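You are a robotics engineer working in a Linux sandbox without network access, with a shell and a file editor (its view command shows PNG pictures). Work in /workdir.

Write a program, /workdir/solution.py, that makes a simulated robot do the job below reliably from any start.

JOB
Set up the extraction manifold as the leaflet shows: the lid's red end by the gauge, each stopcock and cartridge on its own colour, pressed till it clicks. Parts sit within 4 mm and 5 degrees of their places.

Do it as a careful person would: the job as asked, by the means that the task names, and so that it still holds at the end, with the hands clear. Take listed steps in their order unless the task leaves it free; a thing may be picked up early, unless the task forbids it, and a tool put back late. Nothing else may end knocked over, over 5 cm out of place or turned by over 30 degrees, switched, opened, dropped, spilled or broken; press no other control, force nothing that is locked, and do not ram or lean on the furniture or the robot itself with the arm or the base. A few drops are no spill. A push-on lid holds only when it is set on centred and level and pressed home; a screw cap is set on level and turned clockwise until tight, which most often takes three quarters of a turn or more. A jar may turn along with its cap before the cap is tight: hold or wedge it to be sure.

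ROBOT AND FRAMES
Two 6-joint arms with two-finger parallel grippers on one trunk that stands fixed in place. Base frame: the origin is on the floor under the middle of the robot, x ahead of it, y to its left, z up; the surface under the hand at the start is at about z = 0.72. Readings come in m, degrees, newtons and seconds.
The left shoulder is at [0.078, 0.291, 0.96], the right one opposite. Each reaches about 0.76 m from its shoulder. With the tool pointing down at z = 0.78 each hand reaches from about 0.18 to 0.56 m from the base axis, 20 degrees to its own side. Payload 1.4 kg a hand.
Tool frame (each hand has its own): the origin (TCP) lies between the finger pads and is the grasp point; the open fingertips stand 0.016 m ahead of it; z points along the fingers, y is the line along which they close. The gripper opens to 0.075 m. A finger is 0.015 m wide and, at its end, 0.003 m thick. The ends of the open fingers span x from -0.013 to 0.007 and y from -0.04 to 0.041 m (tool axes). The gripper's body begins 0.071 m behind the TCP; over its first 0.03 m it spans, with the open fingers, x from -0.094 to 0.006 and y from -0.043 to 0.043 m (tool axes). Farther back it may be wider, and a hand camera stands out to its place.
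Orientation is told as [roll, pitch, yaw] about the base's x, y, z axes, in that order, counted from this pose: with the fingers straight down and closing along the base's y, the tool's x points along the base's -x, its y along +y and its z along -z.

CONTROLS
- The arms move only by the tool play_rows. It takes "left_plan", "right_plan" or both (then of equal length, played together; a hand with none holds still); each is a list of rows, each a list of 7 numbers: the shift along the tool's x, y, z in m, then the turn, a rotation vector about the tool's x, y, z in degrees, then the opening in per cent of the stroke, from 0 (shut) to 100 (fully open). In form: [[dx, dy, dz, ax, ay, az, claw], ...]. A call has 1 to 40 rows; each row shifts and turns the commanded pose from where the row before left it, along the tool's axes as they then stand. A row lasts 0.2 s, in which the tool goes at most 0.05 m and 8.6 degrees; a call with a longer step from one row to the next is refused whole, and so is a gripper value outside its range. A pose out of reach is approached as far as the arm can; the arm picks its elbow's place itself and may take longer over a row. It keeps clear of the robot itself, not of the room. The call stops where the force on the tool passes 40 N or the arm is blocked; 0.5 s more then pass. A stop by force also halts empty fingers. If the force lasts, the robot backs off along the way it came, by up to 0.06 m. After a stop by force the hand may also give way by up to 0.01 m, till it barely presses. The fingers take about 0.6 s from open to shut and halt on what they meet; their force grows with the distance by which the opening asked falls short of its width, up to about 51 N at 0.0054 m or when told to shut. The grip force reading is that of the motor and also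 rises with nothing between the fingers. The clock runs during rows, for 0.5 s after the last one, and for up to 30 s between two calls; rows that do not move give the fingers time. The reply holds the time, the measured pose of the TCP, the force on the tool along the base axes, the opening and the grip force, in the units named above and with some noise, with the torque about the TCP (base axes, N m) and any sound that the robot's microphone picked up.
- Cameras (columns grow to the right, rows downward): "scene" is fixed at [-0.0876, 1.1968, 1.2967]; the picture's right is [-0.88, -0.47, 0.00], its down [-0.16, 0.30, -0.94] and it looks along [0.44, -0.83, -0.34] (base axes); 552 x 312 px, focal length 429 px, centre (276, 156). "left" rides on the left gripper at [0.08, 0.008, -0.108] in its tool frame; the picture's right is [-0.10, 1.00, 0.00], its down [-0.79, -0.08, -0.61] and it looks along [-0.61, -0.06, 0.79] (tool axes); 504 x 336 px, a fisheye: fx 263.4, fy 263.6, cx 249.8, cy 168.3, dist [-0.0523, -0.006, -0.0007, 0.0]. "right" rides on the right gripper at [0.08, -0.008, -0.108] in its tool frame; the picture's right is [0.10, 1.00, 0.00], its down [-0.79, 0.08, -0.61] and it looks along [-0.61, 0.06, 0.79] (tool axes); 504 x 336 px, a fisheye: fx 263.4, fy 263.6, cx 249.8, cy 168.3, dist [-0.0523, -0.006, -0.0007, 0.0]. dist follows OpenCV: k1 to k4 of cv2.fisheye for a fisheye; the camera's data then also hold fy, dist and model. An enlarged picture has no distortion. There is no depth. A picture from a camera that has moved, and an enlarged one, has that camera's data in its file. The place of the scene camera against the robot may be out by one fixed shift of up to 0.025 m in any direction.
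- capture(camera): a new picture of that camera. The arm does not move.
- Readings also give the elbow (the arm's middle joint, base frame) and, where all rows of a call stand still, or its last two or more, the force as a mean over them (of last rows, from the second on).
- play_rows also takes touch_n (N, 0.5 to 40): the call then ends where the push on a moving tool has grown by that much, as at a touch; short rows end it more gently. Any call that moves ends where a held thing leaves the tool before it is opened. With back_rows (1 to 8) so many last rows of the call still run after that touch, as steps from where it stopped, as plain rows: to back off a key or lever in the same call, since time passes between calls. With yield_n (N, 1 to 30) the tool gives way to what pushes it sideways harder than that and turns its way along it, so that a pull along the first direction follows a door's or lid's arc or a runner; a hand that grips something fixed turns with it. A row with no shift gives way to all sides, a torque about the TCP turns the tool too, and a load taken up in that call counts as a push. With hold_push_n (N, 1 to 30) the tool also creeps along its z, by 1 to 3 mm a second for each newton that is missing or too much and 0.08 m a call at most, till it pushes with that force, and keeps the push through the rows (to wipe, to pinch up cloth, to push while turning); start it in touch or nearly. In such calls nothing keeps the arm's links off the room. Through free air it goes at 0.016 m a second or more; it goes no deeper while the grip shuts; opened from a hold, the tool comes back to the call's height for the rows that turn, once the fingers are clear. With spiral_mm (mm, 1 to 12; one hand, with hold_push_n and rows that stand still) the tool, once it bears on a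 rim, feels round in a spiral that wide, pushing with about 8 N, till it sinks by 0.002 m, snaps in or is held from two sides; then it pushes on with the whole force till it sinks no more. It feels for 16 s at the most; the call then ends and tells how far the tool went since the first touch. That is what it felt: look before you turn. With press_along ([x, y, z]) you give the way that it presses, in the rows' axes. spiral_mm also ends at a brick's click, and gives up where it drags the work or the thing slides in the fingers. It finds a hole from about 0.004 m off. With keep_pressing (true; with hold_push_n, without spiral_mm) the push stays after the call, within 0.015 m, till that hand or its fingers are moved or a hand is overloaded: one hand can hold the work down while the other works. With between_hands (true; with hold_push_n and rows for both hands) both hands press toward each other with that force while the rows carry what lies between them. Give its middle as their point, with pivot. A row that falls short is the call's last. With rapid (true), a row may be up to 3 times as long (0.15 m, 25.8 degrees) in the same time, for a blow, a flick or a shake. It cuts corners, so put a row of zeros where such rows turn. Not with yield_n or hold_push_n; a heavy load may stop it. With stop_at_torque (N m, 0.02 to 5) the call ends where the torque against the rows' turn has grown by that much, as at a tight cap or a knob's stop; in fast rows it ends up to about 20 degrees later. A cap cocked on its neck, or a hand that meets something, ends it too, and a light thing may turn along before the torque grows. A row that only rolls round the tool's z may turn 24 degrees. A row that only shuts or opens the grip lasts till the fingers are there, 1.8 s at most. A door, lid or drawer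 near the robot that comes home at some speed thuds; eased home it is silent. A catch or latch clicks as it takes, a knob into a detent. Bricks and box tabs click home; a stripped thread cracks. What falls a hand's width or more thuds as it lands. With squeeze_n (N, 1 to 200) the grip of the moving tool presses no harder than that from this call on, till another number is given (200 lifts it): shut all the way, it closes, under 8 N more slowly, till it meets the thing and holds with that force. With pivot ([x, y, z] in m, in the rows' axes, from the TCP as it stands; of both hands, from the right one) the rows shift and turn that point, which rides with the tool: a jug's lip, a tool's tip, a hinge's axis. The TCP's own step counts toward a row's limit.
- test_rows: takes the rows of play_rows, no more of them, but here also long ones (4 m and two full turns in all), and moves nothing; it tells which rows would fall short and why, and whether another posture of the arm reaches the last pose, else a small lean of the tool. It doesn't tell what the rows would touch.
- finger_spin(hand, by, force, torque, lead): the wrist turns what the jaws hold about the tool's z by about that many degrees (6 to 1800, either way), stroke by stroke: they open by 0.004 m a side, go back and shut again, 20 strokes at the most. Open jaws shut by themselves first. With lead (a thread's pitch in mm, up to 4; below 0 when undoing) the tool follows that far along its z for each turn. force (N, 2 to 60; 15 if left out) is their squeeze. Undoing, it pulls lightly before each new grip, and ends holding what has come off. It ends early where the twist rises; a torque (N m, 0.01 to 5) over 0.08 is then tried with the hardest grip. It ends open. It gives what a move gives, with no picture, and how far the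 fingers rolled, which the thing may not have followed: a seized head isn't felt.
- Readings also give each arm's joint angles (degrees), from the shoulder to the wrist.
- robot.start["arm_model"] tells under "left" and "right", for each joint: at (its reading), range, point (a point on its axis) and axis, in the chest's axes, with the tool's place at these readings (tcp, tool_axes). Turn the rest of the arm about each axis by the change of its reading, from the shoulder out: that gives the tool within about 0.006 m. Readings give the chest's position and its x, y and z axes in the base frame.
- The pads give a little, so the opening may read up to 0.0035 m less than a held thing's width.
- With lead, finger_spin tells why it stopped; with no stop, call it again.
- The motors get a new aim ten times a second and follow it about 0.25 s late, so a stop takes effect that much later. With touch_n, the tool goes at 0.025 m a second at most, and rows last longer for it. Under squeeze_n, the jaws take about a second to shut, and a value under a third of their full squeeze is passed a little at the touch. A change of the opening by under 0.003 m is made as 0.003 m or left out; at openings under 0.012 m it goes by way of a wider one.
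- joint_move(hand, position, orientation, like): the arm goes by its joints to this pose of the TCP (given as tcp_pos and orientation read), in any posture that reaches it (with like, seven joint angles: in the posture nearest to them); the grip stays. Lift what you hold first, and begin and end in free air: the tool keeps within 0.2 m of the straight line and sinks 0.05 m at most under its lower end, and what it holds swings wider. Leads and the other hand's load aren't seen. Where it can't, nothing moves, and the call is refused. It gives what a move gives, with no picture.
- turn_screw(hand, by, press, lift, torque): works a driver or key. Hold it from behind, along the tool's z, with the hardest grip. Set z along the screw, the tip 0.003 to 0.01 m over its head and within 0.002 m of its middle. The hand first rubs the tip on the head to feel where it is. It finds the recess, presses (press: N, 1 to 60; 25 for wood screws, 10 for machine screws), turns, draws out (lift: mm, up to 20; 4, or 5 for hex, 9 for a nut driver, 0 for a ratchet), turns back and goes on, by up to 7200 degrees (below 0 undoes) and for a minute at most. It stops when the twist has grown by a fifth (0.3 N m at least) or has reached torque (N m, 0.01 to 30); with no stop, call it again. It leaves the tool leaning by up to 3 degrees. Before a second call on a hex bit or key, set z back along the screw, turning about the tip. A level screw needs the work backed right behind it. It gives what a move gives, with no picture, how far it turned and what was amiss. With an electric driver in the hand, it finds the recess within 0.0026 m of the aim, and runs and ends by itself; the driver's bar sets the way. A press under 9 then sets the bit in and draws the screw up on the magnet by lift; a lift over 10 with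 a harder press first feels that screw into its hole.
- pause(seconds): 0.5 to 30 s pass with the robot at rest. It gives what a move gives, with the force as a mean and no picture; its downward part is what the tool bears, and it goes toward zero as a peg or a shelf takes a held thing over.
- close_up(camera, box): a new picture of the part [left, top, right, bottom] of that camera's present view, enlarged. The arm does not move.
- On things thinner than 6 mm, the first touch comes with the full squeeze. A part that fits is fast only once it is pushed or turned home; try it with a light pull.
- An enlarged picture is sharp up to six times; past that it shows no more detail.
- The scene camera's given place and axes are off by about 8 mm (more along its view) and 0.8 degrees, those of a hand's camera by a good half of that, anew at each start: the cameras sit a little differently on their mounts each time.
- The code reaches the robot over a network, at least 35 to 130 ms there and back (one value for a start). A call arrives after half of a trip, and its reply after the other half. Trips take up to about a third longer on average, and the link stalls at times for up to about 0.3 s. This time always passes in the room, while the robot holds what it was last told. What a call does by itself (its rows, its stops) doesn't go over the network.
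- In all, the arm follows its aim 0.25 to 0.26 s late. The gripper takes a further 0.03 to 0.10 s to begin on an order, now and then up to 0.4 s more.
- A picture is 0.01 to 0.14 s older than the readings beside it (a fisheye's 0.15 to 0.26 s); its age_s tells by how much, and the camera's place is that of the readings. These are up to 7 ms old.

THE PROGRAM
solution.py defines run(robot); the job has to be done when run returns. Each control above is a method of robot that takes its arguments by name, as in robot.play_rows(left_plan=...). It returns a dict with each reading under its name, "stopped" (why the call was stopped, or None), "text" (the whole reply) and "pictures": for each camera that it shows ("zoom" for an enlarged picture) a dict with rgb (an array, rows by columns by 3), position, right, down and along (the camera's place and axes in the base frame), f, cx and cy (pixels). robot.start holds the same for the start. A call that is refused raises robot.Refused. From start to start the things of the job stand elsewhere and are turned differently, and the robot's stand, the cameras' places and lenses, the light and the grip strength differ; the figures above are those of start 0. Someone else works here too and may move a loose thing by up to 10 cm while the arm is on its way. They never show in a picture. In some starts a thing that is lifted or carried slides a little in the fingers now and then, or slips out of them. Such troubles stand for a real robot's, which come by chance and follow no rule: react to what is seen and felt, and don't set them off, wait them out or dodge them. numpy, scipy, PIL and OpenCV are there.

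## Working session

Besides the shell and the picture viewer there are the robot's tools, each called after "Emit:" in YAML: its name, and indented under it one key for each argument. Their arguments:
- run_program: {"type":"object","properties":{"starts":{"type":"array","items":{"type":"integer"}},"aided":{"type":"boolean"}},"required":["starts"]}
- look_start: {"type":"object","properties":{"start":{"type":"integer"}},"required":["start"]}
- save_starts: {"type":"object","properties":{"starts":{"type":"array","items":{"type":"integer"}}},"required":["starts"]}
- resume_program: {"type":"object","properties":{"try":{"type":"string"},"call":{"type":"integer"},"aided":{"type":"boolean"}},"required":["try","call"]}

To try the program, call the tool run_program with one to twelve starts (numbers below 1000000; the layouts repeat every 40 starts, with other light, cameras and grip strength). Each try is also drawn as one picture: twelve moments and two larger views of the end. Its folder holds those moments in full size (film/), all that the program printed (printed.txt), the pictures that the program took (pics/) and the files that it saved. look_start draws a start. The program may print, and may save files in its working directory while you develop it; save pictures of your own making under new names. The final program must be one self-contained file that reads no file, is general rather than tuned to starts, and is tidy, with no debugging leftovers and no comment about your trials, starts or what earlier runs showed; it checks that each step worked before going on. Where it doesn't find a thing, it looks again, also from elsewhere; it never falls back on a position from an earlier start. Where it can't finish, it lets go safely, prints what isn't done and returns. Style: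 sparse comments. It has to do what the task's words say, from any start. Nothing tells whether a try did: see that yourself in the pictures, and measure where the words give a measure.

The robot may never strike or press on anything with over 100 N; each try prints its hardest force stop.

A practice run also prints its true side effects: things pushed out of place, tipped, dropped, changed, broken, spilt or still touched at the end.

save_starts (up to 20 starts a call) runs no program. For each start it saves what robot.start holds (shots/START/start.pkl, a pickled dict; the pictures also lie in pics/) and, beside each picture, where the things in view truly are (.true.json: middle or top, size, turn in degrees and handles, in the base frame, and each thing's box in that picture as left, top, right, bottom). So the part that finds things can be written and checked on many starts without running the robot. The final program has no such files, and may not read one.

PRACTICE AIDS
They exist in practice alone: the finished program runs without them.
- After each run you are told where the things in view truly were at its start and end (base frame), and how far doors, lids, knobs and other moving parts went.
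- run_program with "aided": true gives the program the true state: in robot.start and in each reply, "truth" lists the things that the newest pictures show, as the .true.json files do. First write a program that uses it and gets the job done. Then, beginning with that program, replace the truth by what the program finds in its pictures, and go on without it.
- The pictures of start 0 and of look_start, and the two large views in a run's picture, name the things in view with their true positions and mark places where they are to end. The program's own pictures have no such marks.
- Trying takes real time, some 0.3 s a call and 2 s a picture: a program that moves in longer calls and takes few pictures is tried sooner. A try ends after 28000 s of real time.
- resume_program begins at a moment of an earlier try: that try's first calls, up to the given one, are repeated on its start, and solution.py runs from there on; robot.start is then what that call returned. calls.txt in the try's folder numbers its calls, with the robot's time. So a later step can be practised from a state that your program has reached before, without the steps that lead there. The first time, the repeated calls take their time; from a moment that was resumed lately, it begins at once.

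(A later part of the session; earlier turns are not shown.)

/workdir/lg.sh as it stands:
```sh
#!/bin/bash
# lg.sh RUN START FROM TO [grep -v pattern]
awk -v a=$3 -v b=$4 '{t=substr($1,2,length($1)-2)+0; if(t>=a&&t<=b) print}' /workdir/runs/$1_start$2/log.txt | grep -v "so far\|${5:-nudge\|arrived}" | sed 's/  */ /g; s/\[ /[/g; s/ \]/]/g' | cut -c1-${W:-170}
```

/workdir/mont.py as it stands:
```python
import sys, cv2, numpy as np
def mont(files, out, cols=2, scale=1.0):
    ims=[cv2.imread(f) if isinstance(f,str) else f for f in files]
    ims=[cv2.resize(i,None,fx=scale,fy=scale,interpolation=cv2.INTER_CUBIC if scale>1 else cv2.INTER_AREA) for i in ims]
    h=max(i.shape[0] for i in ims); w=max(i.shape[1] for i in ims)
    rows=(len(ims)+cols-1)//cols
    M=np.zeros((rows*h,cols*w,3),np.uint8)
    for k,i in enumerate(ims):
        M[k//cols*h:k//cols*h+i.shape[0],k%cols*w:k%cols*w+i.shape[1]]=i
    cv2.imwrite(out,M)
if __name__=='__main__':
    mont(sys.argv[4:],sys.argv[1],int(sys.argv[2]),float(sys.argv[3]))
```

```bash
cd /workdir && W=1200 python3 sm.py 018; cat mock.py; cat dev.py
```

```text
S0: |c02@40 l20^.*OK |v06@96 l0^.*OK |v06@139 l15^.*OK |v06@180 l15^.*OK |v06@220 l30^.*OK |v06@263 l30^.*OK |v06@304 l30^.*OK |l02@350 r50^ l10^,,,,,,,,,,,,*OK |rs06@477 [can't be reached] |os06@477 r-180^ l70^.* l15^.OK |ys06@599 r70^.* l15^.OK |gs06@693 l30^.OK |bs06@742 r70^.* l30^..OK |ps06@847 r90^.* l62^. <stopped in row 4 (left hand)>OK |rs06@956 [can't be reached] |rs47@956 r105^ r62 r70^.* l15^...OK |rc06@1102 l-50^.OK |oc06@1150 r80^.OK |yc06@1200 l-30^.OK |gc06@1256 r70^. <stopped in row 4 (right hand>OK |bc06@1304 l-42^.OK |pc06@1359 l-42^.OK END@1436 cpu95
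S1: |c02@38 l20^.*OK |v06@91 l0^.*OK |v06@135 l0^.*OK |v06@171 l0^.*OK |v06@218 l15^.*OK |v06@252 l15^.*OK |v06@288 l30^..*OK |l02@338 [can't be reached] |l02@338 [can't be reached] |l43@338 [can't be reached]? r55^,,,,*OK |rs06@439 r90^.* l30^.OK |os06@520 l-180^ l70^.* l30^.OK |ys06@636 r70 <right hand out of reach, app>^.* l30^.OK |gs06@720 l70^.* l30 [is not where it was]? l30 [is not where it was]? l15^.OK |bs06@847 l70^.* l45 l15^.OK |ps06@926 r70^.* l15^.OK |rc06@1007 l-42^.OK |oc06@1056 l-60^.OK |yc06@1098 l-90^ l-42^.OK |gc06@1164 r70^. <stopped in row 4 (right hand>OK |bc06@1215 l-60^.OK |pc06@1263 l-42^.OK END@1317 cpu102
S2: |c02@39 l10^.*OK |v06@91 l15^.*OK |v06@132 l15^.*OK |v06@170 l15^.*OK |v06@202 l15^.*OK |v06@234 l15^.*OK |v06@268 l15^.*OK |l02@309 r40^,,,,*OK |rs06@365 l30^.OK |os06@421 r105^ r70^.* l45 l15^.OK |ys06@525 r70^.* l15^.* l15^.OK |gs06@662 r90^. [is not where it was]??? l30 [is not where it was]??? l15 l30 [is not where it was]??? l15 [is not where it was]??? l0^.OK |bs06@947 l0^.OK |ps06@984 r-180^ l55 l70^...* l45^.OK |rc06@1148 l-30^.OK |oc06@1197 r80^. <stopped in row 4 (right hand>OK |yc06@1241 r105^ l-42^. <left hand out of reach, appr>OK |gc06@1315 r62^..OK |bc06@1377 r-30^ <left hand out of reach, appr> <the right forearm leant on s> <left hand out of reach, appr> <right hand out of reach, app>.. <right hand out of reach, app>OK |pc06@1437 l-42^. <left hand out of reach, appr>OK END@1500 cpu123
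S3: |c02@41 l20 [is not where it was]? l0^....*OK |v06@136 l0^.*OK |v06@175 l15^.*OK |v06@225 l30^.*OK |v06@263 l30^.*OK |v06@315 l30^.*OK |v06@355 l15^.*OK |l02@406 r50^ l0^,,,,*OK |rs06@490 l70^.* l30^..OK |os06@600 l-180^ l-60 r70^.* l30^.OK |ys06@735 l-60^ [fingers did not close ] l-60 [is not where it was]? l-60^.* l30 l0^.OK |gs06@879 r-60^ l62^.OK |bs06@967 l80^.* l30^.OK |ps06@1062 r70^.* l30 l0^.OK |rc06@1159 l-60^.OK |oc06@1201 l-42^. <left hand out of reach, appr>OK |yc06@1246 l-50^.OK |gc06@1296 r70^ <left hand out of reach, appr>.OK |bc06@1362 r-42^.* l-30^.OK |pc06@1449 l-30^..OK END@1508 cpu101
S4: |c02@39 l20^..*OK |v06@101 l0^.*OK |v06@146 l0^.*OK |v06@185 l0^.*OK |v06@228 l15^.*OK |v06@270 l15^.*OK |v06@308 l30^.*OK |l02@347 r40^ l0^,,,,*OK |rs06@433 r-50^.* l30^.OK |os06@532 l-75^ r70^.* l30^.OK |ys06@658 r80^.* l30^.OK |gs06@746 r-180^ [fingers did not close ] r-180^ [fingers did not close ] [can't be reached] |bs06@794 r-180^ l62 [is not where it was]? l70^.* l30^.OK |ps06@927 l30^.OK |gs06@975 [can't be reached] |gs47@975 [can't be reached]? l-75^ r70^. [is not where it was]? l0^.OK |rc06@1148 l-30^.OK |oc06@1198 r70^.OK |yc06@1242 r-60^ l62^..OK |gc06@1326 r90^.OK |bc06@1372 l-42^.OK |pc06@1423 r-50^.OK END@1476 cpu108
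S5: |c02@40 [can't be reached] |c02@40 [can't be reached] |c43@40 l10^...... <stopped in row 11 (left hand> [left fingers]????OK |v06@212 l15^ [is not where it was]???????????. [did not go right down].* l45^ [is not where it was]?.* |v06@544??????????? l15^ [is not where it was]???????????.* |v06@880 l15^... [did not go right down]............ [did not go in].* l15 |v06@1182 l15^............ [did not go in] [is not where it was]??????.* |v06@1502?? !!ValueError: could not broadcast input array from shape (6,6) into shape (0,0) END@1530 cpu119
S6: |c02@41 l-20^ l40^ <stopped in row 4 (left hand)> [left fingers]? l40^ l40^.*OK |v06@180 l30^.*OK |v06@234 l30^.*OK |v06@272 l30^.*OK |v06@319 l15^.*OK |v06@365 l15^.*OK |v06@404 l30^..*OK |l02@460 r40^ l40^,,,,*OK |rs06@548 l90^.* l45^.OK |os06@647 l70^.* l30^.OK |ys06@740 r-180^ l70 l80^.* l30^.OK |gs06@858 r0^.* l30^.OK |bs06@950 r15^.* l30^.OK |ps06@1038 r80^..* l30^.OK |rc06@1156 r-50^ <heard: thud> l62 [is not where it was]????? [is nowhere to be seen] |oc06@1330 r-60^ l62^.OK |yc06@1413 l-42^.OK |gc06@1468 r70^. <stopped in row 4 (right hand>OK |bc06@1536 r80^. <stopped in row 4 (right hand> <stopped in row 7 (right hand>OK |pc06@1592 l-50^.OK |rc06@1639????? [is nowhere to be seen] |rc47@1771????? [is nowhere to be seen] |rc35@1902???? !!    raise TimeoutError('limit') !!TimeoutError: limit END@2004 cpu124
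S7: |c02@39 l10^............ [did not go in].*OK |v06@221 l0^..*OK |v06@274 l0^.*OK |v06@320 l0^.*OK |v06@354 l0^.*OK |v06@400 l15^.*OK |v06@440 l15^.*OK |l02@472 r40^ l0^,,,,*OK |rs06@558 r80^.* l0^.OK |os06@650 r-50 [is not where it was]? [can't be reached] |ys06@675 r70^.* l0^.OK |gs06@781 l15^....OK |bs06@863 r80^.* l15^.OK |ps06@959 l30^.OK |os06@1011 [can't be reached] |os47@1011 [can't be reached]? l62^.* l0^.OK |rc06@1128 l-42^.OK |oc06@1170 r-42^.* l-50^.OK |yc06@1273 l-30^.OK |gc06@1321 r-42^.* l-42^.OK |bc06@1410 l-42^.OK |pc06@1474 r-42^.* l-42^.OK END@1576 cpu104
S8: |c02@38 [can't be reached] |c02@38 [can't be reached] |c43@38 [can't be reached] <left hand out of reach, appr>? [can't be reached]? [can't be reached] |c32@112 [can't be reached]? [can't be reached]? [can't be reached]? [can't be reached] END@200 cpu30
S9: |c02@39 l40^..*OK |v06@111 r30^.*OK |v06@170 r30^.*OK |v06@219 r30^.*OK |v06@272 r30^.*OK |v06@327 r45^.*OK |v06@380 l30^.*OK |l02@427 [can't be reached] |l02@427 [can't be reached] |l43@427 [can't be reached]? r30^,,,,,,,,,,,,,,,, [did not go in],,,,,,,,*OK |rs06@590 r70^..* l30^.OK |os06@701 r90^.* l30^.* l55 l30^..OK |ys06@841 r70^.* r30^.OK |gs06@932 r90^.* r45^.OK |bs06@1022 l132^ r-50^ r-50^ r-50^.* r15^...OK |ps06@1248 r15^.OK |rc06@1285 r-60^. <right hand out of reach, app>OK |oc06@1330 r-60 <stopped in row 2 (right hand>^ [fingers did not close ] r-60 [is not where it was]? r-60^.OK |yc06@1418 r62^.OK |gc06@1473 r-50^ [fingers did not close ] r-50 [is not where it was]? r-50^ [fingers did not close ] r-50^ [fingers did not close ] r-50^.OK |bc06@1590 r-30 [is not where it was]? r-42^.OK |pc06@1651 [can't be reached] |pc06@1651 [can't be reached] |pc47@1651 [can't be reached] |pc35@1651 r90 [is not where it was]? r90^.......OK END@1772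 cpu126
S10: |c02@38 l10^.*OK |v06@90 l0^.*OK |v06@130 l0^.*OK |v06@176 l0^.*OK |v06@209 l0^.*OK |v06@247 l30^.*OK |v06@283 l30^.*OK |l02@323 l50^ <stopped in row 7 (left hand)> l0^,,,,*OK |rs06@420 l80^.* l30^.OK |os06@512 r90^.* l30^.OK |ys06@608 r70^.* l15^.OK |gs06@696 r70^.* l0^.OK |bs06@785 l0^.OK |ps06@824 l80^ l70^.* l45^.OK |rc06@933 l-42^.OK |oc06@979 l-42^.OK |yc06@1027 l80^..OK |gc06@1079 r-42^.* l-42^.OK |bc06@1162 l-42^.OK |pc06@1202 l-42^.OK END@1259 cpu85
S11: |c02@39 l20^........... [is not where it was]? l10^ [fingers did not close ] l10^ [fingers did not close ] <stopped in row 2 (left hand)> l10^.*OK |v06@284 l15^.*OK |v06@331 l15^.*OK |v06@374 l0^.*OK |v06@418 l0^.*OK |v06@460 l15^.*OK |v06@503 l30^.*OK |l02@545 r50^,,,,*OK |rs06@601 r90^.* l30^.* l30^.OK |os06@730 l-15^.OK |ys06@774 l30^.OK |gs06@849 l80^.* l30^.OK |bs06@943 l70^..* l30^. <left hand out of reach, appr>OK |ps06@1042 l-60^.* l0^.OK |rc06@1128 l-50^.OK |oc06@1170 l-60^.OK |yc06@1220 l-42^.OK |gc06@1272 l-42^.OK |bc06@1320 l-42^.OK |pc06@1362 l-42^.OK END@1423 cpu104
# kinematic stand-in for the robot: checks logic and planning only
from dev import *
import sol_dev as M
class Robot:
    class Refused(Exception): pass
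    def __init__(s,job):
        s.job=job; s.T={a.side:a.aim_pose.copy() for a in job.arms}; s.t=0; s.pics=0; s.calls=0; s.gap={k:.075 for k in SIDES}; s.text=''
        s.q={a.side:a.motor.copy() for a in job.arms}; s.rng=np.random.default_rng(0)
    def reply(s):
        r={'stopped':None,'text':s.text,'time_s':s.t}; s.text=''
        for k,q in s.q.items():
            r[k+'_joint angles']=np.insert(q,2,0)/DEG; r[k+'_tcp_pos']=fk(k,q)[:3,3]; r[k+'_finger_gap']=s.gap[k]; r[k+'_ft_force']=np.zeros(3)
        return r
    def play_rows(s,left_plan=None,right_plan=None,**k):
        for a,p in zip(s.job.arms,(left_plan,right_plan)):
            if p:
                assert len(p)<=40
                for r in p:
                    assert norm(r[:3])<=.05 and norm(r[3:6])<=8.6
                    s.T[a.side]=s.T[a.side]@pose(rot(np.array(r[3:6])*DEG),r[:3])
                    aim=ik(a.side,s.T[a.side])[0]; q=s.q[a.side]
                    aim=aim-(a.weight*a.jacobian(q,a.tip)[2]/STIFFNESS if a.weight else 0)
                    F=DRAG+DRAG_PER_NM*abs(gravity_torque(a.side,q))
                    s.q[a.side]=np.where(abs(aim-q)>F+.02*DEG,aim-np.sign(aim-q)*(F-s.rng.random(6)*SCATTER[0]),q)
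                    q=s.q[a.side]; low=lambda:apply(a.fk(q+a.wind(q,a.way)),TIP_CORNERS)[:,2].min()-TABLE+.0005
                    if low()<0: q[1]-=low()/a.jacobian(q,PADS)[2,1]
                if abs(ik(a.side,s.T[a.side])[0]-a.aim).max()>.01 and len(p)<40: M.note('TROUBLE',f'DESYNC {a.side} {(a.aim/DEG).round()} {(ik(a.side,s.T[a.side])[0]/DEG).round()}')
                s.gap[a.side]=p[-1][6]*.00075 or a.width; n=len(p)
        s.t+=.2*n+.6; s.calls+=1; return s.reply()
def job_for(s,quiet=True):
    B=bench(s); J=Job.__new__(Job); J.__dict__.update(B.__dict__)
    for a,q in zip(J.arms,(SURVEY[-1],SURVEY[0])): a.motor=q.copy(); a.aim=q.copy(); a.aim_pose=fk(a.side,q); a.gap=.075; a.adrift=False
    R=J.robot=Robot(J)
    for a in J.arms: a.robot=R
    class V:
        def __init__(v,arm): v.arm=arm; v.pose=np.eye(4)
        def moved(v,c): return v
    def zoom(arm,*a): R.pics+=1; return V(arm)
    J.zoom=zoom
    M.fit_all=lambda groups,priors,views,*a,**k: [Fit(replace(g[0]),np.eye(4),[np.ones(100)],views) for g in groups]; M.best_roll=lambda t,*a:t
    M.note_fit=M.note_checkpoint=M.note_nudge=lambda *a:None
    M.note_reply=lambda r,p:M.DEV.update(t=r['time_s'])
    def search(thing,holes=()): thing.lost=False; M.note('SEARCH')
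    J.search=search
    def press(arm,goal,push,at,rows=3):
        if push[2]<-13: R.text='snap'
        return PRESS(arm,goal,0*push,at,rows)
    M.Arm.press=press
    if quiet: M.note=lambda *a:None
    return J
PRESS=Arm.press
if __name__=='__main__':
    J=job_for(int(sys.argv[1]),False)
    [J.place(J.members(k)[3:4] or J.members(k)) for k in STEPS]; print(J.robot.pics,J.robot.calls,time.process_time())
import sys,glob,pickle,types,time,json
import numpy as np
np.set_printoptions(precision=3,suppress=True,linewidth=200)
def load(files=None):
    src=''.join(open(f).read()+'\n\n' for f in files or sorted(glob.glob('/workdir/src/[0-9]*.py')))
    import os; d=f'/tmp/dev{os.getpid()}'; os.makedirs(d,exist_ok=True); open(d+'/sol_dev.py','w').write(src)
    sys.path.insert(0,d); import sol_dev; return sol_dev
S=load(); globals().update({k:v for k,v in vars(S).items() if not k.startswith('__')})
from mont import mont
def survey(s,run='009'):
    log,start=pickle.load(open(f'/workdir/runs/{run}_start{s}/survey.pkl','rb'))
    robot=types.SimpleNamespace(start=start)
    A={sd:Arm(robot,sd) for sd in SIDES}
    V=[View(start['pictures'][sd],A[sd]) for sd in SIDES]
    for l in log:
        a=A[l['side']]; a.motor,a.way,a.gap=l['motor'],l['way'],l['gap']; V.append(View(l['pic'],a))
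    return A,V
def show(ims,name,cols=2,scale=1.0): mont([np.ascontiguousarray(i[...,::-1]) if i.ndim==3 else cv2.cvtColor(i,cv2.COLOR_GRAY2BGR) for i in ims],f'/workdir/v/{name}.png',cols,scale)
def calibrated(s,run='009',extra=None):
    A,V=survey(s,run)
    Z=[]
    if extra:
        for l in pickle.load(open(f'/workdir/runs/{extra}_start{s}/log.pkl','rb')):
            a=A[l['side']]; a.read(l['r']); a.way=np.sign(l['qc']-a.motor)*0.7
            Z+=[View(z,a) for z in l['zooms']]; 
            V.append(View(l['pic'],a)); V[-1].zooms=Z[len(Z)-len(l['zooms']):]
    pts=calibrate(list(A.values()),V)
    for v in V:
        for z in getattr(v,'zooms',[]): z.place(v.q-v.motor-v.arm.wind(v.motor,v.way))
    for a in A.values(): a.cast=bench_cast([v for v in V if v.arm is a])
    return (A,V,pts,Z) if extra else (A,V,pts)
def draw(view,things,others=(),scale=1,crop=None,reach=.002):
    im=cv2.resize(view.rgb,None,fx=scale,fy=scale,interpolation=cv2.INTER_CUBIC); allp=[]
    m=cv2.resize(view.mask,None,fx=scale,fy=scale,interpolation=cv2.INTER_NEAREST); cv2.drawContours(im,cv2.findContours(m,1,1)[0],-1,(0,120,255),1)
    for o in outlines_of(list(things),view,list(others),reach):
        allp.append(o.pixels)
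        for p,s in zip(o.pixels,o.scores()):
            cv2.circle(im,np.round(((p+.5)*scale-.5)*8).astype(int),6,(0,255,255) if s>.3 else (255,0,255),-1,cv2.LINE_AA,3)
    if crop:
        if not allp: return None
        p=np.concatenate(allp)*scale; c=(p.min(0)+p.max(0))/2
        im=cv2.getRectSubPix(im,(crop,crop),tuple(np.round(c)))
    return im
def ortho(v,T,w,h,res):
    X,Y=np.meshgrid(np.arange(-w,w,res),np.arange(h,-h,-res)); return sample(v.rgb,v.project(apply(T,np.stack([X,Y,0*X],-1))))
def bench(s,fresh=False):
    import os
    f=f'/workdir/cache/bench{s}.pkl'; os.makedirs('/workdir/cache',exist_ok=True)
    A,V=survey(s); B=Bench.__new__(Bench); B.robot=None; B.arms=list(A.values()); B.things=[]; B.posts=[]; B.arms[0].other,B.arms[1].other=B.arms[::-1]
    if fresh or not os.path.exists(f):
        B.interpret(V); pickle.dump((B.things,B.posts,[(a.offset,a.mount,a.base,a.cast) for a in B.arms]),open(f,'wb'))
    B.things,B.posts,ar=pickle.load(open(f,'rb'))
    B.marks=np.array([p.pose[0,:3,3]+(p.size[0,2]-.01)*EZ for p in B.posts]).reshape(-1,3)
    for a,x in zip(B.arms,ar): a.offset,a.mount,a.base,a.cast=x
    for v in V: v.place()
    B.views=V
    return B
def fits(run):
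    out={}
    with open(f'/workdir/runs/{run}/fits.pkl','rb') as f:
        while True:
            try: d=pickle.load(f)
            except EOFError: return out
            out[d['n']]=d
def case(d):
    V=[]
    for w in d['views']:
        v=View.__new__(View); v.rgb=cv2.imdecode(w['png'],1); v.lens=Lens.__new__(Lens); v.lens.__dict__.update(w['lens'])
        a=v.arm=Arm.__new__(Arm); a.__dict__.update({k:w[k] for k in('side','mount','cast','base','offset')})
        v.__dict__.update({k:w[k] for k in('motor','way','gap','q','pose')}); v.other_arm=w.get('other_arm',(np.zeros((0,3)),np.zeros(0))); V.append(v)
    mk=lambda t:Thing(**{k:x for k,x in t.items() if k in Thing.__dataclass_fields__})
    th=d['thing']
    return ([mk(t) for t in th] if isinstance(th,list) else mk(th)),V,[mk(t) for t in d['others']]
```

```bash
cd /workdir && ./lg.sh 018 6 1156 1225; ls runs/018_start6 | grep -v "^f\|^cp" ; ls runs/018_start6/film | head -20
```

```text
[1156] CHECKPOINT purple stopcock call 835 cpu 84 wall 1438
[1156] == red cartridge 0 6
[1156] leg right 10.3 tilt -50 [3.06 7.38 61.6] w0.015 to None [0.31 -0.01 0.73]
[1156] travel right 32 [41.37 48.09 91.24 32.07 139.19 -101.76]
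[1166] fit135 spot red cartridge q0.87 [1.2 0.19 1.41] [0.23 0.06 0.01]
[1168] fit136 spot red cartridge q0.86 0.88/289 0.86/316 [-0.31 0.46 -0.36] [0.11 -0.04 0.01]
[1169] aimed 1 [-0.42 0.58] [-0.07 0.17 0.25]
[1173] aimed 2 [-0.11 4.23] [2.83 0.34 1.81]
[1179] shut 0.0131 [5.07 -0. -7.31] -2.396
[1181] fit137 hold red cartridge q0.87 [1.6 -1.78 -1.14] [0.85 1.44 -0.05]
[1181] seat 0.1982 None -31.2 0
[1181] travel right 34 [24.43 42.32 122.24 2.06 37.92 -13.22]
[1191] lowered [0.57 0.16 1.5]
[1194] SAYS heard: thud
[1196] leg left 2.603 tilt 62 [-4.04 9.75 31.4] w0.015 to red stopcock [0.54 0.02 0.89]
[1196] travel right 13 [0. -22. 112. 75. 90. 0.]
[1199] travel left 20 [66.65 61.6 63.1 70.96 109.48 -50.71]
[1204] fit138 spot red cartridge q0.09 [-11.93 0.95 -0.19] [0.24 0.42 9.6]
[1204] TROUBLE the red cartridge is not where it was [0.3 -0.04 0.73]
[1204] watch left -0.3663
[1204] travel left 9 [50.57 43.18 59.78 78.58 85.98 -109.38]
[1206] watch left -0.2685
[1206] travel left 18 [42.53 26.49 88.38 65.54 77.68 0.32]
[1211] watch right -0.2543
[1211] travel right 8 [20.73 0.62 126.45 47.6 67.53 38.74]
[1214] watch left -0.4242
[1214] travel left 18 [48.95 28.2 86.6 60.23 99.49 -111.4]
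[1218] watch left -0.2161
[1218] travel left 16 [41.61 19.58 96.29 60.64 88.69 -13.24]
[1222] watch right -0.1858
[1222] travel right 9 [12.57 9.66 131.35 27.88 51.87 78.37]
[1225] fit140 search red cartridge q0.16 0.20/21 [243.28 56.82 198.36] [-80.55 -71.65 108.12]
[1225] watch right -0.2873
[1225] travel right 12 [-17.59 35. 87.05 77.94 64.86 108.5]
calls.txt
log.txt
moves.pkl
pics
printed.txt
solution.py
00_0s.png
01_66s.png
02_115s.png
03_187s.png
04_298s.png
05_455s.png
06_732s.png
07_900s.png
08_1112s.png
09_1376s.png
10_1694s.png
11_2004s.png
```

```bash
cd /workdir && cat mv.py; ./lg.sh 018 9 1330 1400
```

```text
import sys,pickle; sys.path.insert(0,'/workdir')
from dev import *
def moves(run):
    out=[]
    with open(f'/workdir/runs/{run}/moves.pkl','rb') as f:
        while True:
            try: out.append(pickle.load(f))
            except EOFError: break
    return out
if __name__=='__main__':
    for m in moves(sys.argv[1]):
        if float(sys.argv[2])<=m['t']<=float(sys.argv[3]):
            s=m['side']; T=fk(s,m['motor']); A=fk(s,m['aim'])
            last=m['aims'][-1] if 'aims' in m else m['aim']
            print(f"{m['t']:.1f} {s[0]} {m.get('who','')[:6]:6} n{len(m.get('aims',[]))} tcp",np.round(1000*T[:3,3],1),"q",np.round(m['motor']/DEG,1),"lag",np.round((last-m['motor'])/DEG,1),"F",np.round(m['force'],0),m['gap'],(m['stopped'] or '')[:10])
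[1330] CHECKPOINT red cartridge call 917 cpu 95 wall 1674
[1330] == orange cartridge 0 6
[1330] leg right 8.403 tilt -60 [11.46 4.75 35.23] w0.015 to orange stopcock [0.5 0.01 0.88]
[1330] travel left 28 [0. -22. 112. 75. 90. 0.]
[1338] travel right 40 [-11.76 22.67 126.97 9.61 112.98 76.53]
[1346] fit142 spot orange cartridge q0.86 [0.87 -0.87 -0.04] [-0.16 0.01 -0.28]
[1348] fit143 spot orange cartridge q0.87 0.87/300 0.89/314 [1.15 0.68 0.15] [0.05 0. 0.07]
[1349] aimed 1 [-0.39 -0.07] [0.11 0.43 0.33]
[1353] aimed 2 [-5.47 1.24] [0.72 1.05 0.54]
[1356] SAYS stopped in row 2 (right hand): the force on the tool passed its limit at 40 N (the readings are from after the stop); the commanded pose is now the measured o
[1356] anchored right True [-0.02 -0.31 -0.02 0.05 0.13 -0.08]
[1356] anchored left True [-0.26 0.25 -0.31 -0.15 -0.19 -0.07]
[1356] shut 0 [11.41 -0. 0.94] 2.992
[1356] TROUBLE the fingers did not close on the orange cartridge [0.43 -0.4 0.73]
[1361] leg right 8.555 tilt -60 [11.46 4.75 35.23] w0.015 to orange stopcock [0.5 0.01 0.88]
[1361] travel right 3 [-11.3 23.53 125.89 10.07 113.32 77.16]
[1363] fit144 spot orange cartridge q0.29 [-17.61 1.58 -1.84] [0. 0.14 -2.9]
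[1363] TROUBLE the orange cartridge is not where it was [0.43 -0.4 0.73]
[1363] watch right -0.4957
[1363] travel right 13 [-36.46 40.93 71.2 75.33 68.64 105.48]
[1366] watch right -0.2279
[1366] travel right 8 [-7.12 26.42 86.73 68.55 94.16 104.05]
[1369] watch right -0.2392
[1369] travel right 15 [-29.55 25.4 89.9 68.67 78.48 -10.91]
[1373] fit145 search orange cartridge q0.75 0.80/47 0.80/43 0.74/40 [-23.43 2.51 0.87] [0.78 11.7 -11.35]
[1373] leg right 7.614 tilt -60 [8.14 3.37 52.23] w0.015 to orange stopcock [0.5 0.01 0.88]
[1373] travel right 15 [-6.84 28.78 113.92 35.83 117.7 94.04]
[1378] fit146 spot orange cartridge q0.82 [0.5 0.59 -1.79] [-0.58 0.1 0.07]
[1380] fit147 spot orange cartridge q0.83 0.84/303 0.84/323 [0.75 0.05 0.02] [-0.01 0.01 0.13]
[1381] aimed 1 [-0.26 0.61] [0.24 0.54 0.04]
[1383] aimed 1 [0.31 0.38] [0.26 0.64 -0.24]
[1387] shut 0.0136 [0.4 0. -1.45] 0.1265
[1388] fit148 hold orange cartridge q0.89 [0.1 -0.49 0.21] [0.52 -0.08 0.03]
[1388] seat 5.063 orange stopcock -142.5 0
[1388] travel right 41 [52.63 48.36 69.71 44.86 147.09 -108.45]
[1398] watch left -0.3943
[1398] travel left 14 [1.7 -22.24 112.97 52.21 58.94 -65.63]
```

```bash
cd /workdir && python3 mv.py 018_start6 1166 1196; python3 mv.py 018_start9 1346 1357; cd runs/018_start6; python3 /workdir/mont.py /workdir/v/a.png 2 0.9 f135_spot0.jpg f136_spot1.jpg f137_hold0.jpg f138_spot0.jpg
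```

```text
1166.2 r        n0 tcp [ 507.6 -114.8  833.4] q [  40.4   48.4   91.    30.2  135.9 -103. ] lag [-0.4  0.8 -1.  -1.   0.2 -0.8] F [-4. -3.  1.] 0.0258 
1167.6 r follow n3 tcp [ 509.3 -114.3  819. ] q [  40.5   50.8   91.    27.4  136.7 -103. ] lag [-0.4  1.3 -0.4 -1.7  1.3 -0.5] F [-3. -3.  3.] 0.0258 
1168.8 r nudge  n2 tcp [ 511.3 -114.4  820.5] q [  40.4   50.9   91.    26.5  137.3 -102.4] lag [-0.3  1.2 -0.4 -1.4  1.1  0.3] F [-3. -3.  2.] 0.0258 
1170.8 r follow n7 tcp [ 517.2 -115.3  811.7] q [  40.4   53.8   90.5   22.4  140.7 -102.4] lag [-0.3  2.8 -0.4 -1.3 -2.9  0. ] F [-5. -4.  7.] 0.0258 
1171.8 r nudge  n2 tcp [ 517.  -110.8  811.7] q [  40.8   54.3   88.7   24.5  140.  -100.7] lag [ 0.1  2.3 -1.   1.2 -3.2  0.4] F [-5. -5.  6.] 0.0258 
1172.8 r nudge  n2 tcp [ 516.7 -109.9  811.8] q [  40.8   54.6   87.5   26.6  139.6 -100.2] lag [ 0.3  2.  -1.   0.7 -3.   0.6] F [-4. -5.  5.] 0.0258 
1174.8 r follow n7 tcp [ 516.7 -114.3  811.2] q [ 40.9  56.1  86.8  26.8 142.8 -99.6] lag [-0.1  3.2  0.2 -0.1 -4.1 -0.4] F [-4. -4.  9.] 0.0258 
1175.7 r nudge  n2 tcp [ 507.2 -119.2  776.3] q [ 41.   60.2  86.6  27.  141.2 -99.3] lag [-0.2  1.2  0.5 -0.2 -2.5 -0.7] F [-2. -2.  5.] 0.0258 
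1176.7 r nudge  n2 tcp [ 507.8 -117.3  777. ] q [ 40.9  59.7  86.6  27.2 140.  -99.4] lag [-0.1 -1.9  0.5 -0.4 -1.3 -0.6] F [ 2.  2. -3.] 0.0258 
1178.7 r grip   n6 tcp [ 508.7 -115.6  779.1] q [ 41.   59.3  86.6  27.  139.7 -99.5] lag [-0.2 -1.5  0.5 -0.2 -1.  -0.5] F [ 2.  3. -0.] 0.0131 
1180.7 r follow n7 tcp [ 508.5 -116.8  821.6] q [ 40.9  53.3  86.8  33.4 139.7 -99.5] lag [-0.1 -1.7  1.1 -0.1 -0.5 -0.4] F [ 5.  4. -3.] 0.0131 
1188.8 r        n0 tcp [307.9 -50.8 749.6] q [ 23.6  42.4 122.7  -1.   35.6 -13.5] lag [-0.4  0.9 -0.2  0.  -1.1  0. ] F [-0.  0.  1.] 0.0133 
1190.0 r follow n3 tcp [301.3 -51.5 741.4] q [ 23.9  44.2 122.1   0.1  35.4 -14.2] lag [-0.   1.4 -0.9  0.6 -0.4 -1.1] F [-4. -1.  4.] 0.0133 
1191.2 r press  n3 tcp [301.2 -52.4 740. ] q [ 23.9  44.4 121.7   0.8  35.7 -14.3] lag [ 0.   1.9 -0.2  0.5  3.7 -1. ] F [-4. -0.  8.] 0.0133 
1192.4 r press  n3 tcp [300.8 -51.4 740.7] q [ 23.9  44.4 122.1  -0.1  35.2 -14.3] lag [-0.   1.2  0.3 -0.8  1.5 -1. ] F [ 2. -1.  5.] 0.0133 
1194.4 r grip   n4 tcp [296.5 -49.1 747.6] q [ 23.8  44.1 122.1   0.8  32.8 -13.9] lag [ 0.1  1.5  0.3 -1.7  3.9 -1.4] F [-1. -1.  4.] 0.0319 
1195.8 r follow n4 tcp [297.5 -48.8 765.2] q [ 23.8  40.5 122.6   3.5  32.9 -13.9] lag [-0.1 -1.2  0.4  1.2  0.5 -0.8] F [ 4.  1. -3.] 0.0323 
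1346.2 r        n0 tcp [ 421.6 -410.1  794.7] q [-13.4  22.3 126.3   9.9 112.1  74.4] lag [-0.3  0.7  0.8 -0.7 -0.5  0.6] F [0. 0. 2.] 0.0197 
1348.0 r follow n5 tcp [ 423.  -410.1  764.3] q [-13.1  28.  127.2   3.6 112.7  75. ] lag [ 0.2  1.   0.6 -0.9  0.8  0.6] F [-0. -1.  4.] 0.0197 
1349.3 r nudge  n2 tcp [ 424.2 -408.2  764.3] q [-12.7  28.  127.2   3.5 112.9  75.5] lag [ 0.1  1.   0.6 -0.8  0.6  0.2] F [-1. -0.  2.] 0.0197 
1350.9 r follow n5 tcp [ 440.3 -412.7  761.6] q [-12.8  29.8 127.3  -2.3 113.   75.5] lag [0.1 2.9 1.1 0.6 0.3 0.1] F [-3.  1.  9.] 0.0197 
1351.9 r nudge  n2 tcp [ 440.1 -412.4  761.4] q [-12.7  29.8 127.3  -2.3 113.1  75.4] lag [ 0.1  2.9  1.1  2.5  0.2 -1.2] F [-3.  1. 10.] 0.0197 
1352.9 r nudge  n2 tcp [ 440.  -412.1  761.3] q [-12.5  29.9 127.3  -2.2 113.5  75.4] lag [-0.   2.8  1.1  2.9 -0.2 -1.6] F [-4. -0. 10.] 0.02 
1355.1 r follow n8 tcp [ 454.3 -417.5  759.5] q [-12.4  31.8 126.3  -6.  114.5  75.5] lag [-0.2  3.7  1.3  4.4 -1.1 -0.7] F [-5.  2. 14.] 0.02 
1356.2 r grip   n6 tcp [ 434.4 -411.8  735. ] q [-12.3  34.8 126.7  -4.4 114.2  75.6] lag [-0.2  0.7  0.9  2.8 -0.8 -0.8] F [-0.  1.  3.] 0.0 stopped in
```

```bash
cd /workdir/runs && python3 /workdir/mont.py /workdir/v/a.png 4 0.75 018_start6/f135_spot0.jpg 018_start6/f136_spot1.jpg 018_start6/f137_hold0.jpg 018_start6/f138_spot0.jpg 018_start9/f143_spot1.jpg 018_start9/f145_search0.jpg 018_start9/f145_search1.jpg 018_start9/f145_search2.jpg
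```

```text
(no output)
```

View /workdir/v/a.png

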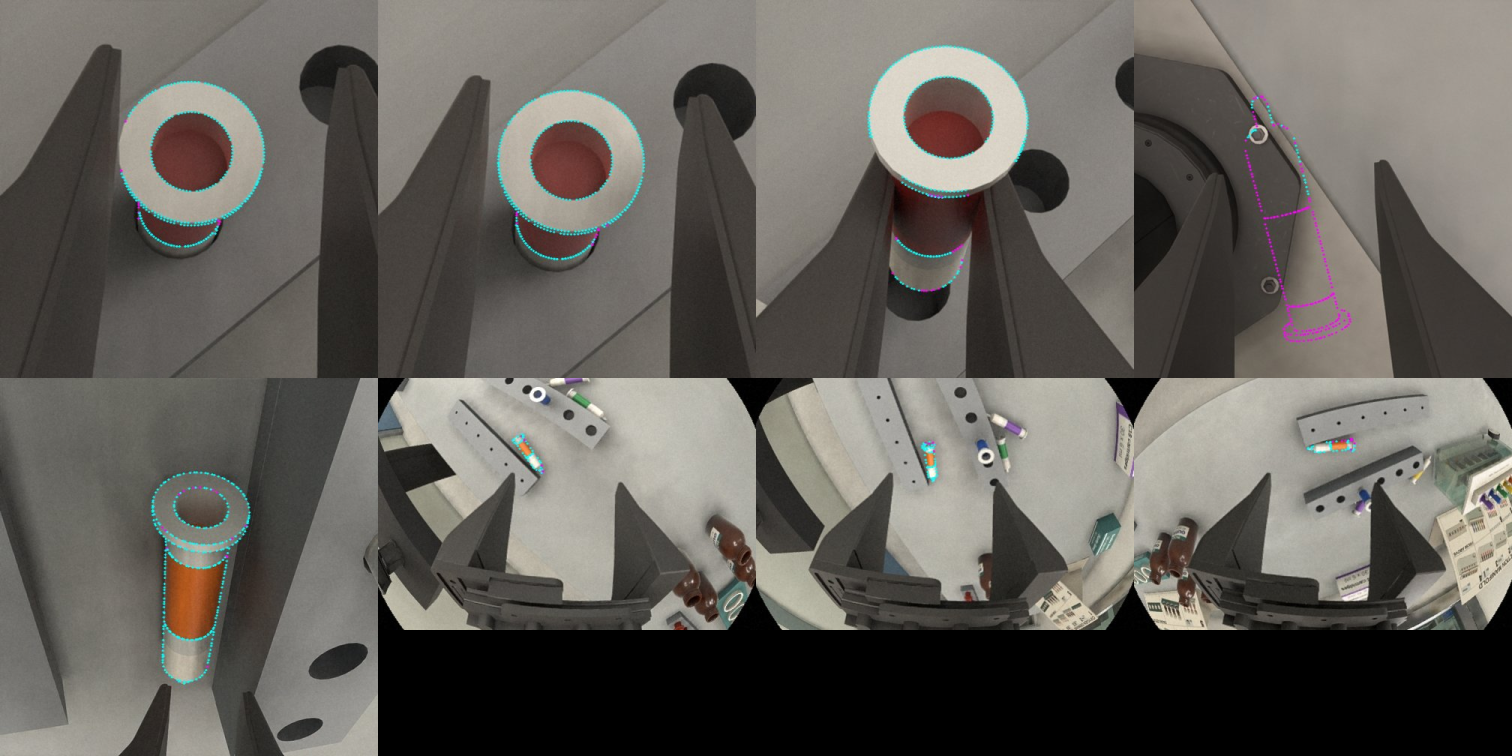

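```bash
cd /workdir && ./lg.sh 018 8 30 200 "nudge\|arrived\|travel\|watch"; cat lay.py | head -40; ls shots | head -50; cat shots/8/pics/*scene*.true.json | head -c 1500
```

```text
[38] things 21
[38] CHECKPOINT survey call 33 cpu 13 wall 101
[38] == carrier 0 2.6
[38] STUCK the carrier can't be reached
[38] == carrier 0 2.6
[38] STUCK the carrier can't be reached
[38] == carrier 4 3.38
[38] STUCK the carrier can't be reached
[60] SAYS left hand out of reach, approached as far as the arm can: row 19 (row 19: the arm would meet the other arm; short by 0.006 m and 2.0 degrees)
[60] anchored left True [-0.04 -0.15 0.26 -0.13 -0.06 0.24]
[60] fit1 spot carrier q0.83 [0.77 -0.36 0.96] [-0.28 0.17 0.32]
[64] SAYS left hand out of reach, approached as far as the arm can: row 1 (row 1: the arm would meet the other arm; short by 0.013 m and 1.0 degrees)
[64] anchored left True [-0.02 -0.13 -0.29 0.5 -0.06 0.09]
[65] SAYS left hand out of reach, approached as far as the arm can: row 1 (row 1: the arm would meet the other arm; short by 0.007 m and 1.0 degrees)
[65] anchored left True [0. 0.05 -0.08 0.12 -0.1 0.08]
[67] SAYS left hand out of reach, approached as far as the arm can: row 1 (row 1: the arm would meet the other arm; short by 0.005 m and 0.0 degrees)
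[67] anchored left True [0.04 -0.07 -0.47 0.44 -0.07 0.08]
[71] shoved [-0.5 0.87 0.] 0.065 [-35.9 57.35 10.12]
[82] fit2 search carrier q0.83 0.83/347 0.79/352 0.87/386 [26.63 -30.1 0.25] [0.27 -0.1 -4.53]
[82] STUCK the carrier can't be reached
[88] fit3 spot carrier q0.85 [2.04 -1.01 0.07] [0.04 0.06 -0.13]
[98] shoved [-0.64 0.77 0.] 0.065 [-57.19 53.91 -13.17]
[112] fit4 search carrier q0.78 0.81/325 0.84/378 0.72/371 [34.53 -2.83 0.97] [-0.07 -0.07 -15.36]
[112] STUCK the carrier can't be reached
[112] STUCK the carrier can't be reached
[112] == carrier 3 257.4
[112] STUCK the carrier can't be reached
[116] fit5 spot carrier q0.82 [2.73 -2.06 -0.81] [0.02 0.19 -0.1]
[126] shoved [-0.5 -0.87 0.] 0.035 [-33.71 -39.35 -12.94]
[137] fit6 search carrier q0.80 0.80/360 0.80/362 0.80/340 [23.67 0.96 1.33] [-0.03 -0.22 6.73]
[137] STUCK the carrier can't be reached
[144] fit7 spot carrier q0.85 [3.31 -3.64 -2.24] [-0.19 0.21 -0.15]
[154] shoved [-0.34 0.94 0.] 0.065 [-35.07 66.12 -11.32]
[166] fit8 search carrier q0.83 0.85/325 0.88/369 0.78/373 [19.95 -3.99 0.58] [0.23 -0.18 -10.22]
[166] STUCK the carrier can't be reached
[169] fit9 spot carrier q0.83 [3.57 -4.62 -2.51] [0.08 0.18 -0.21]
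[178] shoved [-0.5 -0.87 0.] 0.05 [-40.45 -50.99 -11.21]
[190] fit10 search carrier q0.77 0.76/370 0.77/302 0.79/380 [24.32 0.59 0.96] [-0.09 -0.23 8.49]
[190] STUCK the carrier can't be reached
[200] cpu 29.63
import json,glob,pickle,numpy as np
def truth(s):
    T={}
    for c in ['scene','left','right']:
        for t in json.load(open(f'shots/{s}/pics/000_{c}.true.json'))['things']:
            T[(t['name'],tuple(t['centre']))]=t
    return list(T.values())
if __name__=='__main__':
  for s in range(20):
    d=pickle.load(open(f'shots/{s}/start.pkl','rb'))
    T=truth(s)
    print(s,len(T),'L',d['left_tcp_pos'],'R',d['right_tcp_pos'],'cam',d['pictures']['scene']['position'], d['chest position'])
    v=[t for t in T if 'vial' in t['name'] and 'coll' in t['name']]
    o='   '
    for t in T:
        if t in v: continue
        n=t['name'].split(); n=n[1] if n[1] in('tank','carrier','lid') else n[0][0]+n[1][0].upper()
        o+=f"{n}({t['centre'][0]:.2f},{t['centre'][1]:.2f},{t['centre'][2]:.3f};{t['yaw']:.0f},{t['tilt']}) "
    print(o); print('    vials',v[0]['centre'],v[-1]['centre'])
0
1
10
11
12
13
14
15
16
17
18
19
2
3
4
40
48
5
6
7
8
9
{"time_s": 0.0, "things": [{"name": "vacuum tank", "centre": [0.597, -0.048, 0.779], "size": [0.264, 0.122, 0.118], "yaw": 94.0, "tilt": 0, "foot_top_z": [0.72, 0.838], "box": [182, 150, 252, 228]}, {"name": "vial carrier", "centre": [0.56, 0.324, 0.753], "size": [0.228, 0.084, 0.067], "yaw": 16.0, "tilt": 0, "foot_top_z": [0.72, 0.787], "handles": [[0.56, 0.324, 0.781]], "box": [82, 245, 232, 307]}, {"name": "collection vial", "centre": [0.376, 0.308, 0.773], "size": [0.016, 0.016, 0.092], "yaw": -89.0, "tilt": 0, "foot_top_z": [0.727, 0.819], "box": [267, 237, 278, 282]}, {"name": "collection vial", "centre": [0.377, 0.268, 0.773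], "size": [0.016, 0.016, 0.092], "yaw": -89.0, "tilt": 0, "foot_top_z": [0.727, 0.819], "box": [272, 226, 283, 269]}, {"name": "collection vial", "centre": [0.378, 0.228, 0.773], "size": [0.016, 0.016, 0.092], "yaw": -89.0, "tilt": 0, "foot_top_z": [0.727, 0.819], "box": [277, 217, 287, 257]}, {"name": "collection vial", "centre": [0.378, 0.188, 0.773], "size": [0.016, 0.016, 0.092], "yaw": -89.0, "tilt": 0, "foot_top_z": [0.727, 0.819], "box": [282, 209, 291, 247]}, {"name": "collection vial", "centre": [0.379, 0.148, 0.773], "size": [0.016, 0.016, 0.092], "yaw": -89.0, "tilt": 0, "foot_top_z": [0.727, 0.819], "box": [286, 201, 295, 237]}, {"name": "collection vial", "centre": [0.379, 0.108, 0.773], "size": [0.016, 0.016, 0.092], "yaw": -89.0, "tilt": 0, "foot_top_z": [0.727, 0.819], "box": [290, 194, 298, 229]}, {"name": "manifold lid", "centre":
```

```bash
cd /workdir && cat src/30_view.py | sed -n 1,220p
```

```text
# ---------------------------------------------------------------- the cameras

OFFSET_SPREAD = np.array([1.2, 0.5, 0.7, 1.8, 1.6, 2.2]) * DEG
MOUNT_SPREAD = np.array([0.003] * 3 + [0.45 * DEG] * 3)
WOBBLE = np.array([0.1, 0.06, 0.06, 0.08, 0.08, 0.12]) * DEG
OPEN_TIPS = np.array([[0.0028, -0.04, 0.015], [0.0038, 0.04, 0.015]])


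def picture_pose(picture):
    u, _, vt = np.linalg.svd(np.array([picture["right"], picture["down"], picture["along"]]).T)
    return pose(u @ vt, picture["position"])


def sample(image, pixels, how=cv2.INTER_LINEAR):
    """The image at these pixels; zero outside."""
    shape = pixels.shape[:-1]
    count = math.prod(shape)
    grid = np.full((count // 1024 + 1, 1024, 2), -9, np.float32)
    grid.reshape(-1, 2)[:count] = np.clip(pixels.reshape(-1, 2), -9, 2000)
    return cv2.remap(image, grid, None, how).reshape((-1,) + image.shape[2:])[:count].reshape(shape + image.shape[2:])


class Lens:
    def __init__(self, picture):
        self.f = np.array([picture["f"], picture.get("fy", picture["f"])])
        self.centre = np.array([picture["cx"], picture["cy"]]) - 0.5
        self.dist = picture["dist"] if picture.get("model") == "fisheye" else None
        self.size = np.array(picture["rgb"].shape[1::-1])

    def _stretch(self, angle):
        a = angle * angle
        return 1 + a * (self.dist[0] + a * (self.dist[1] + a * (self.dist[2] + a * self.dist[3])))

    def project(self, X):
        if self.dist is None:
            return self.centre + self.f * X[..., :2] / np.maximum(X[..., 2:], 1e-6)
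        r = np.hypot(X[..., 0], X[..., 1]) + 1e-12
        angle = np.minimum(np.arctan2(r, X[..., 2]), 1.6)
        return self.centre + self.f * X[..., :2] * (angle * self._stretch(angle) / r)[..., None]

    def rays(self, pixels):
        xy = (np.asarray(pixels) - self.centre) / self.f
        if self.dist is None:
            return unit(np.concatenate([xy, np.ones_like(xy[..., :1])], -1))
        angle = r = np.minimum(norm(xy)[..., None], 1.3) + 1e-12
        for _ in range(8):
            angle = r / self._stretch(angle)
        return unit(np.concatenate([xy * np.sin(angle) / r, np.cos(angle)], -1))

    def slope(self, X):
        """How the pixels move with the points."""
        here = self.project(X)
        return np.stack([(self.project(X + 1e-6 * axis) - here) / 1e-6 for axis in np.eye(3)], -1)


def hand_mask(lens, mount, gap):
    """Where a hand's camera sees past its gripper."""
    mask = np.ones(lens.size[::-1], np.uint8)
    if lens.dist is not None:
        mask[:] = 0
        cv2.circle(mask, lens.centre.round().astype(int), int(0.94 * lens.f[0]), 1, -1)
    blocks = [[(x, s * (gap / 2 + y), z) for x, z, thick in FINGER for y in (-0.0004, thick + 0.0015)] for s in (1, -1)]
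    blocks.append([(x, y, z) for x in (-0.094, 0.008) for y in (-0.066, 0.066) for z in (-0.052, -0.08)])
    for corners in map(np.array, blocks):
        t = np.linspace(0, 0.5, 4)[:, None, None, None]
        points = (corners * t + corners[:, None] * (1 - t)).reshape(-1, 3)
        pixels = np.clip(lens.project(apply(inv(mount), points)), -5000, 5000)
        cv2.fillConvexPoly(mask, cv2.convexHull(pixels.round().astype(np.int32)), 0)
    return cv2.erode(mask, np.ones((5, 5)), borderValue=0)


class View:
    """A hand camera's picture with the place it was taken from."""

    def __init__(self, picture, arm, other_arm=(np.zeros((0, 3)), np.zeros(0))):
        self.rgb, self.lens, self.arm, self.other_arm = picture["rgb"], Lens(picture), arm, other_arm
        self.motor, self.way, self.gap = arm.motor, arm.way, arm.gap
        self.place()

    def place(self, nudge=0.0):
        self.q = self.motor + self.arm.wind(self.motor, self.way) + nudge
        self.pose = self.arm.fk(self.q) @ self.arm.mount

    @property
    def eye(self):
        return self.pose[:3, 3]

    def moved(self, change):
        view = copy(self)
        view.pose, view.mask, view.balanced = change @ self.pose, self.mask, self.balanced
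        return view

    @cached_property
    def mask(self):
        return hand_mask(self.lens, self.arm.mount, self.gap)

    @cached_property
    def balanced(self):
        """The picture with the bench at about 1 in each channel."""
        rgb = self.rgb.astype(np.float32) / self.arm.cast
        thin = rgb[::4, ::4][self.mask[::4, ::4] > 0]
        plain = thin[np.ptp(thin, axis=1) < 0.12 * thin.max(1)].mean(1)
        return rgb / np.float32(np.clip(np.median(np.r_[plain, 160]), 120, 200))

    def local(self, points):
        return (np.asarray(points) - self.eye) @ self.pose[:3, :3]

    def project(self, points):
        return self.lens.project(self.local(points))

    def rays(self, pixels):
        return self.lens.rays(pixels) @ self.pose[:3, :3].T

    def sees(self, pixels):
        return sample(self.mask, pixels, cv2.INTER_NEAREST) > 0


def fingertips(views):
    """The pixels of the open fingertips, which stay dark whatever passes behind them."""
    bright = np.sort([v.rgb.max(2) for v in views], 0)[-3].astype(np.float32)
    tips = []
    for u, v in views[0].lens.project(apply(inv(views[0].arm.mount), OPEN_TIPS)).round().astype(int):
        patch = cv2.resize(bright[v - 30:v + 30, u - 30:u + 30], None, fx=4, fy=4, interpolation=cv2.INTER_CUBIC)
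        dark = patch < np.percentile(patch, [3, 60]).mean()
        _, labels, stats, _ = cv2.connectedComponentsWithStats(dark.astype(np.uint8))
        top = np.argwhere(labels == 1 + stats[1:, 4].argmax())[:480, ::-1]
        tips.append((top.mean(0) + 0.5) / 4 - 30.5 + (u, v))
    return np.array(tips)


def features(view):
    mask = cv2.erode(hand_mask(view.lens, view.arm.mount, view.gap), np.ones((9, 9)))
    sift = cv2.SIFT_create(900, 3, 0.02, 10, 1.3, cv2.CV_32F, True)
    keys, marks = sift.detectAndCompute(cv2.cvtColor(view.rgb, cv2.COLOR_RGB2GRAY), mask)
    if marks is None:
        return np.zeros((0, 3)), np.zeros((0, 128), np.float32)
    return view.lens.rays([k.pt for k in keys]), np.sqrt(marks / (marks.sum(1, keepdims=True) + 1e-6))


def match_features(views):
    """Likely matches: two views, the rays in their cameras, and the features' numbers in the first."""
    found, pairs = [features(v) for v in views], []
    for i, j in combinations(range(len(views)), 2):
        (rays_i, marks_i), (rays_j, marks_j) = found[i], found[j]
        base = views[j].eye - views[i].eye
        if min(len(rays_i), len(rays_j)) < 10 or norm(base) < 0.02:
            continue
        alike = marks_i @ marks_j.T
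        a, b = np.arange(len(alike)), alike.argmax(1)
        top, mutual = alike[a, b], alike.argmax(0)[b] == a
        alike[a, b] = 0
        distinct = 1 - top < 0.68 * (1 - alike.max(1))
        U, V = rays_i @ views[i].pose[:3, :3].T, rays_j[b] @ views[j].pose[:3, :3].T
        meet = (abs(cross(U, V) @ unit(base)) < 0.2) & ((U - V) @ unit(base) > -0.05)
        a = a[mutual & distinct & meet]
        if len(a) >= 8:
            pairs.append((i, j, rays_i[a], rays_j[b[a]], a))
    return pairs


def calibrate(arms, views):
    """Fits joint offsets and camera mounts so that the rays of matched features meet."""
    pairs = match_features(views)
    mounts = [arm.mount for arm in arms]
    tips = [fingertips([v for v in views if v.arm is arm]) for arm in arms]
    spread = np.concatenate([OFFSET_SPREAD, MOUNT_SPREAD] * 2 + [WOBBLE] * len(views))
    x = np.zeros(len(spread))
    for scale in np.r_[np.geomspace(0.06, 0.0015, 14), [0.0015] * 5]:
        H, g = np.diag(spread ** -2.0), x / spread ** 2
        for k, arm in enumerate(arms):
            own = slice(12 * k + 6, 12 * k + 12)
            arm.offset = x[12 * k:12 * k + 6].copy()
            arm.mount = mounts[k] @ pose(rot(x[own][3:]), x[own][:3])
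            X = apply(inv(arm.mount), OPEN_TIPS)
            slope = arm.lens.slope(X)
            J = np.concatenate([-slope, slope @ skew(X)], -1).reshape(4, 6) / 0.4
            H[own, own] += J.T @ J
            g[own] += J.T @ (arm.lens.project(X) - tips[k]).ravel() / 0.4
        moves = np.zeros((len(views), 6, len(x)))
        for i, v in enumerate(views):
            own, k = slice(24 + 6 * i, 30 + 6 * i), 12 * arms.index(v.arm)
            v.place(x[own])
            moves[i, :, own] = moves[i, :, k:k + 6] = v.arm.jacobian(v.q, v.arm.mount[:3, 3])
            moves[i, :3, k + 6:k + 9] = moves[i, 3:, k + 9:k + 12] = v.pose[:3, :3]
        for i, j, U, V, _ in pairs:
            U, V = U @ views[i].pose[:3, :3].T, V @ views[j].pose[:3, :3].T
            t, n = views[j].eye - views[i].eye, cross(U, V)
            across = 2 * t - U * (U @ t)[:, None] - V * (V @ t)[:, None]
            size = np.sqrt(across @ t + 1e-6)[:, None]
            miss = (n @ t)[:, None] / size
            by_t = n - miss * across / size
            J = np.hstack([-by_t, cross(U, cross(V, t)), by_t, cross(V, cross(t, U))]) / size
            weight = (scale ** 2 / (scale ** 2 + miss ** 2)) ** 2 / (4 * scale * 0.0015)
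            M = np.vstack([moves[i], moves[j]])
            H += M.T @ (J.T @ (J * weight)) @ M
            g += M.T @ (J.T @ (miss * weight))[:, 0]
        x -= np.linalg.solve(H, g)
    return landmarks(views, pairs)


def landmarks(views, pairs):
    """The points on which at least three views agree."""
    guesses = {}
    for i, j, U, V, numbers in pairs:
        U, V = U @ views[i].pose[:3, :3].T, V @ views[j].pose[:3, :3].T
        t, c = views[j].eye - views[i].eye, np.minimum((U * V).sum(1), 0.9999)
        along_u, along_v = (U @ t - c * (V @ t)) / (1 - c * c), (c * (U @ t) - V @ t) / (1 - c * c)
        P = U * along_u[:, None]
        good = (c < 0.985) & (along_u > 0.1) & (along_v > 0.1) & (norm(P - t - V * along_v[:, None]) < 0.002)
        for number, point in zip(numbers[good], P[good] + views[i].eye):
            guesses.setdefault((i, number), []).append(point)
    points = [np.median(g, 0) for g in guesses.values() if len(g) > 1 and np.ptp(g, axis=0).max() < 0.008]
    return np.array(points).reshape(-1, 3)


def bench_cast(views):
    """The camera's colour cast, from the grey bench."""
    bench = np.stack(np.meshgrid(np.arange(0.3, 0.7, 0.01), np.arange(-0.4, 0.5, 0.01), TABLE), -1).reshape(-1, 3)
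    seen = np.concatenate([sample(v.rgb, pixels[v.sees(pixels)]) for v in views for pixels in [v.project(bench)]]) + 1.0
    return np.median(seen / seen.mean(1, keepdims=True), 0).astype(np.float32)
```

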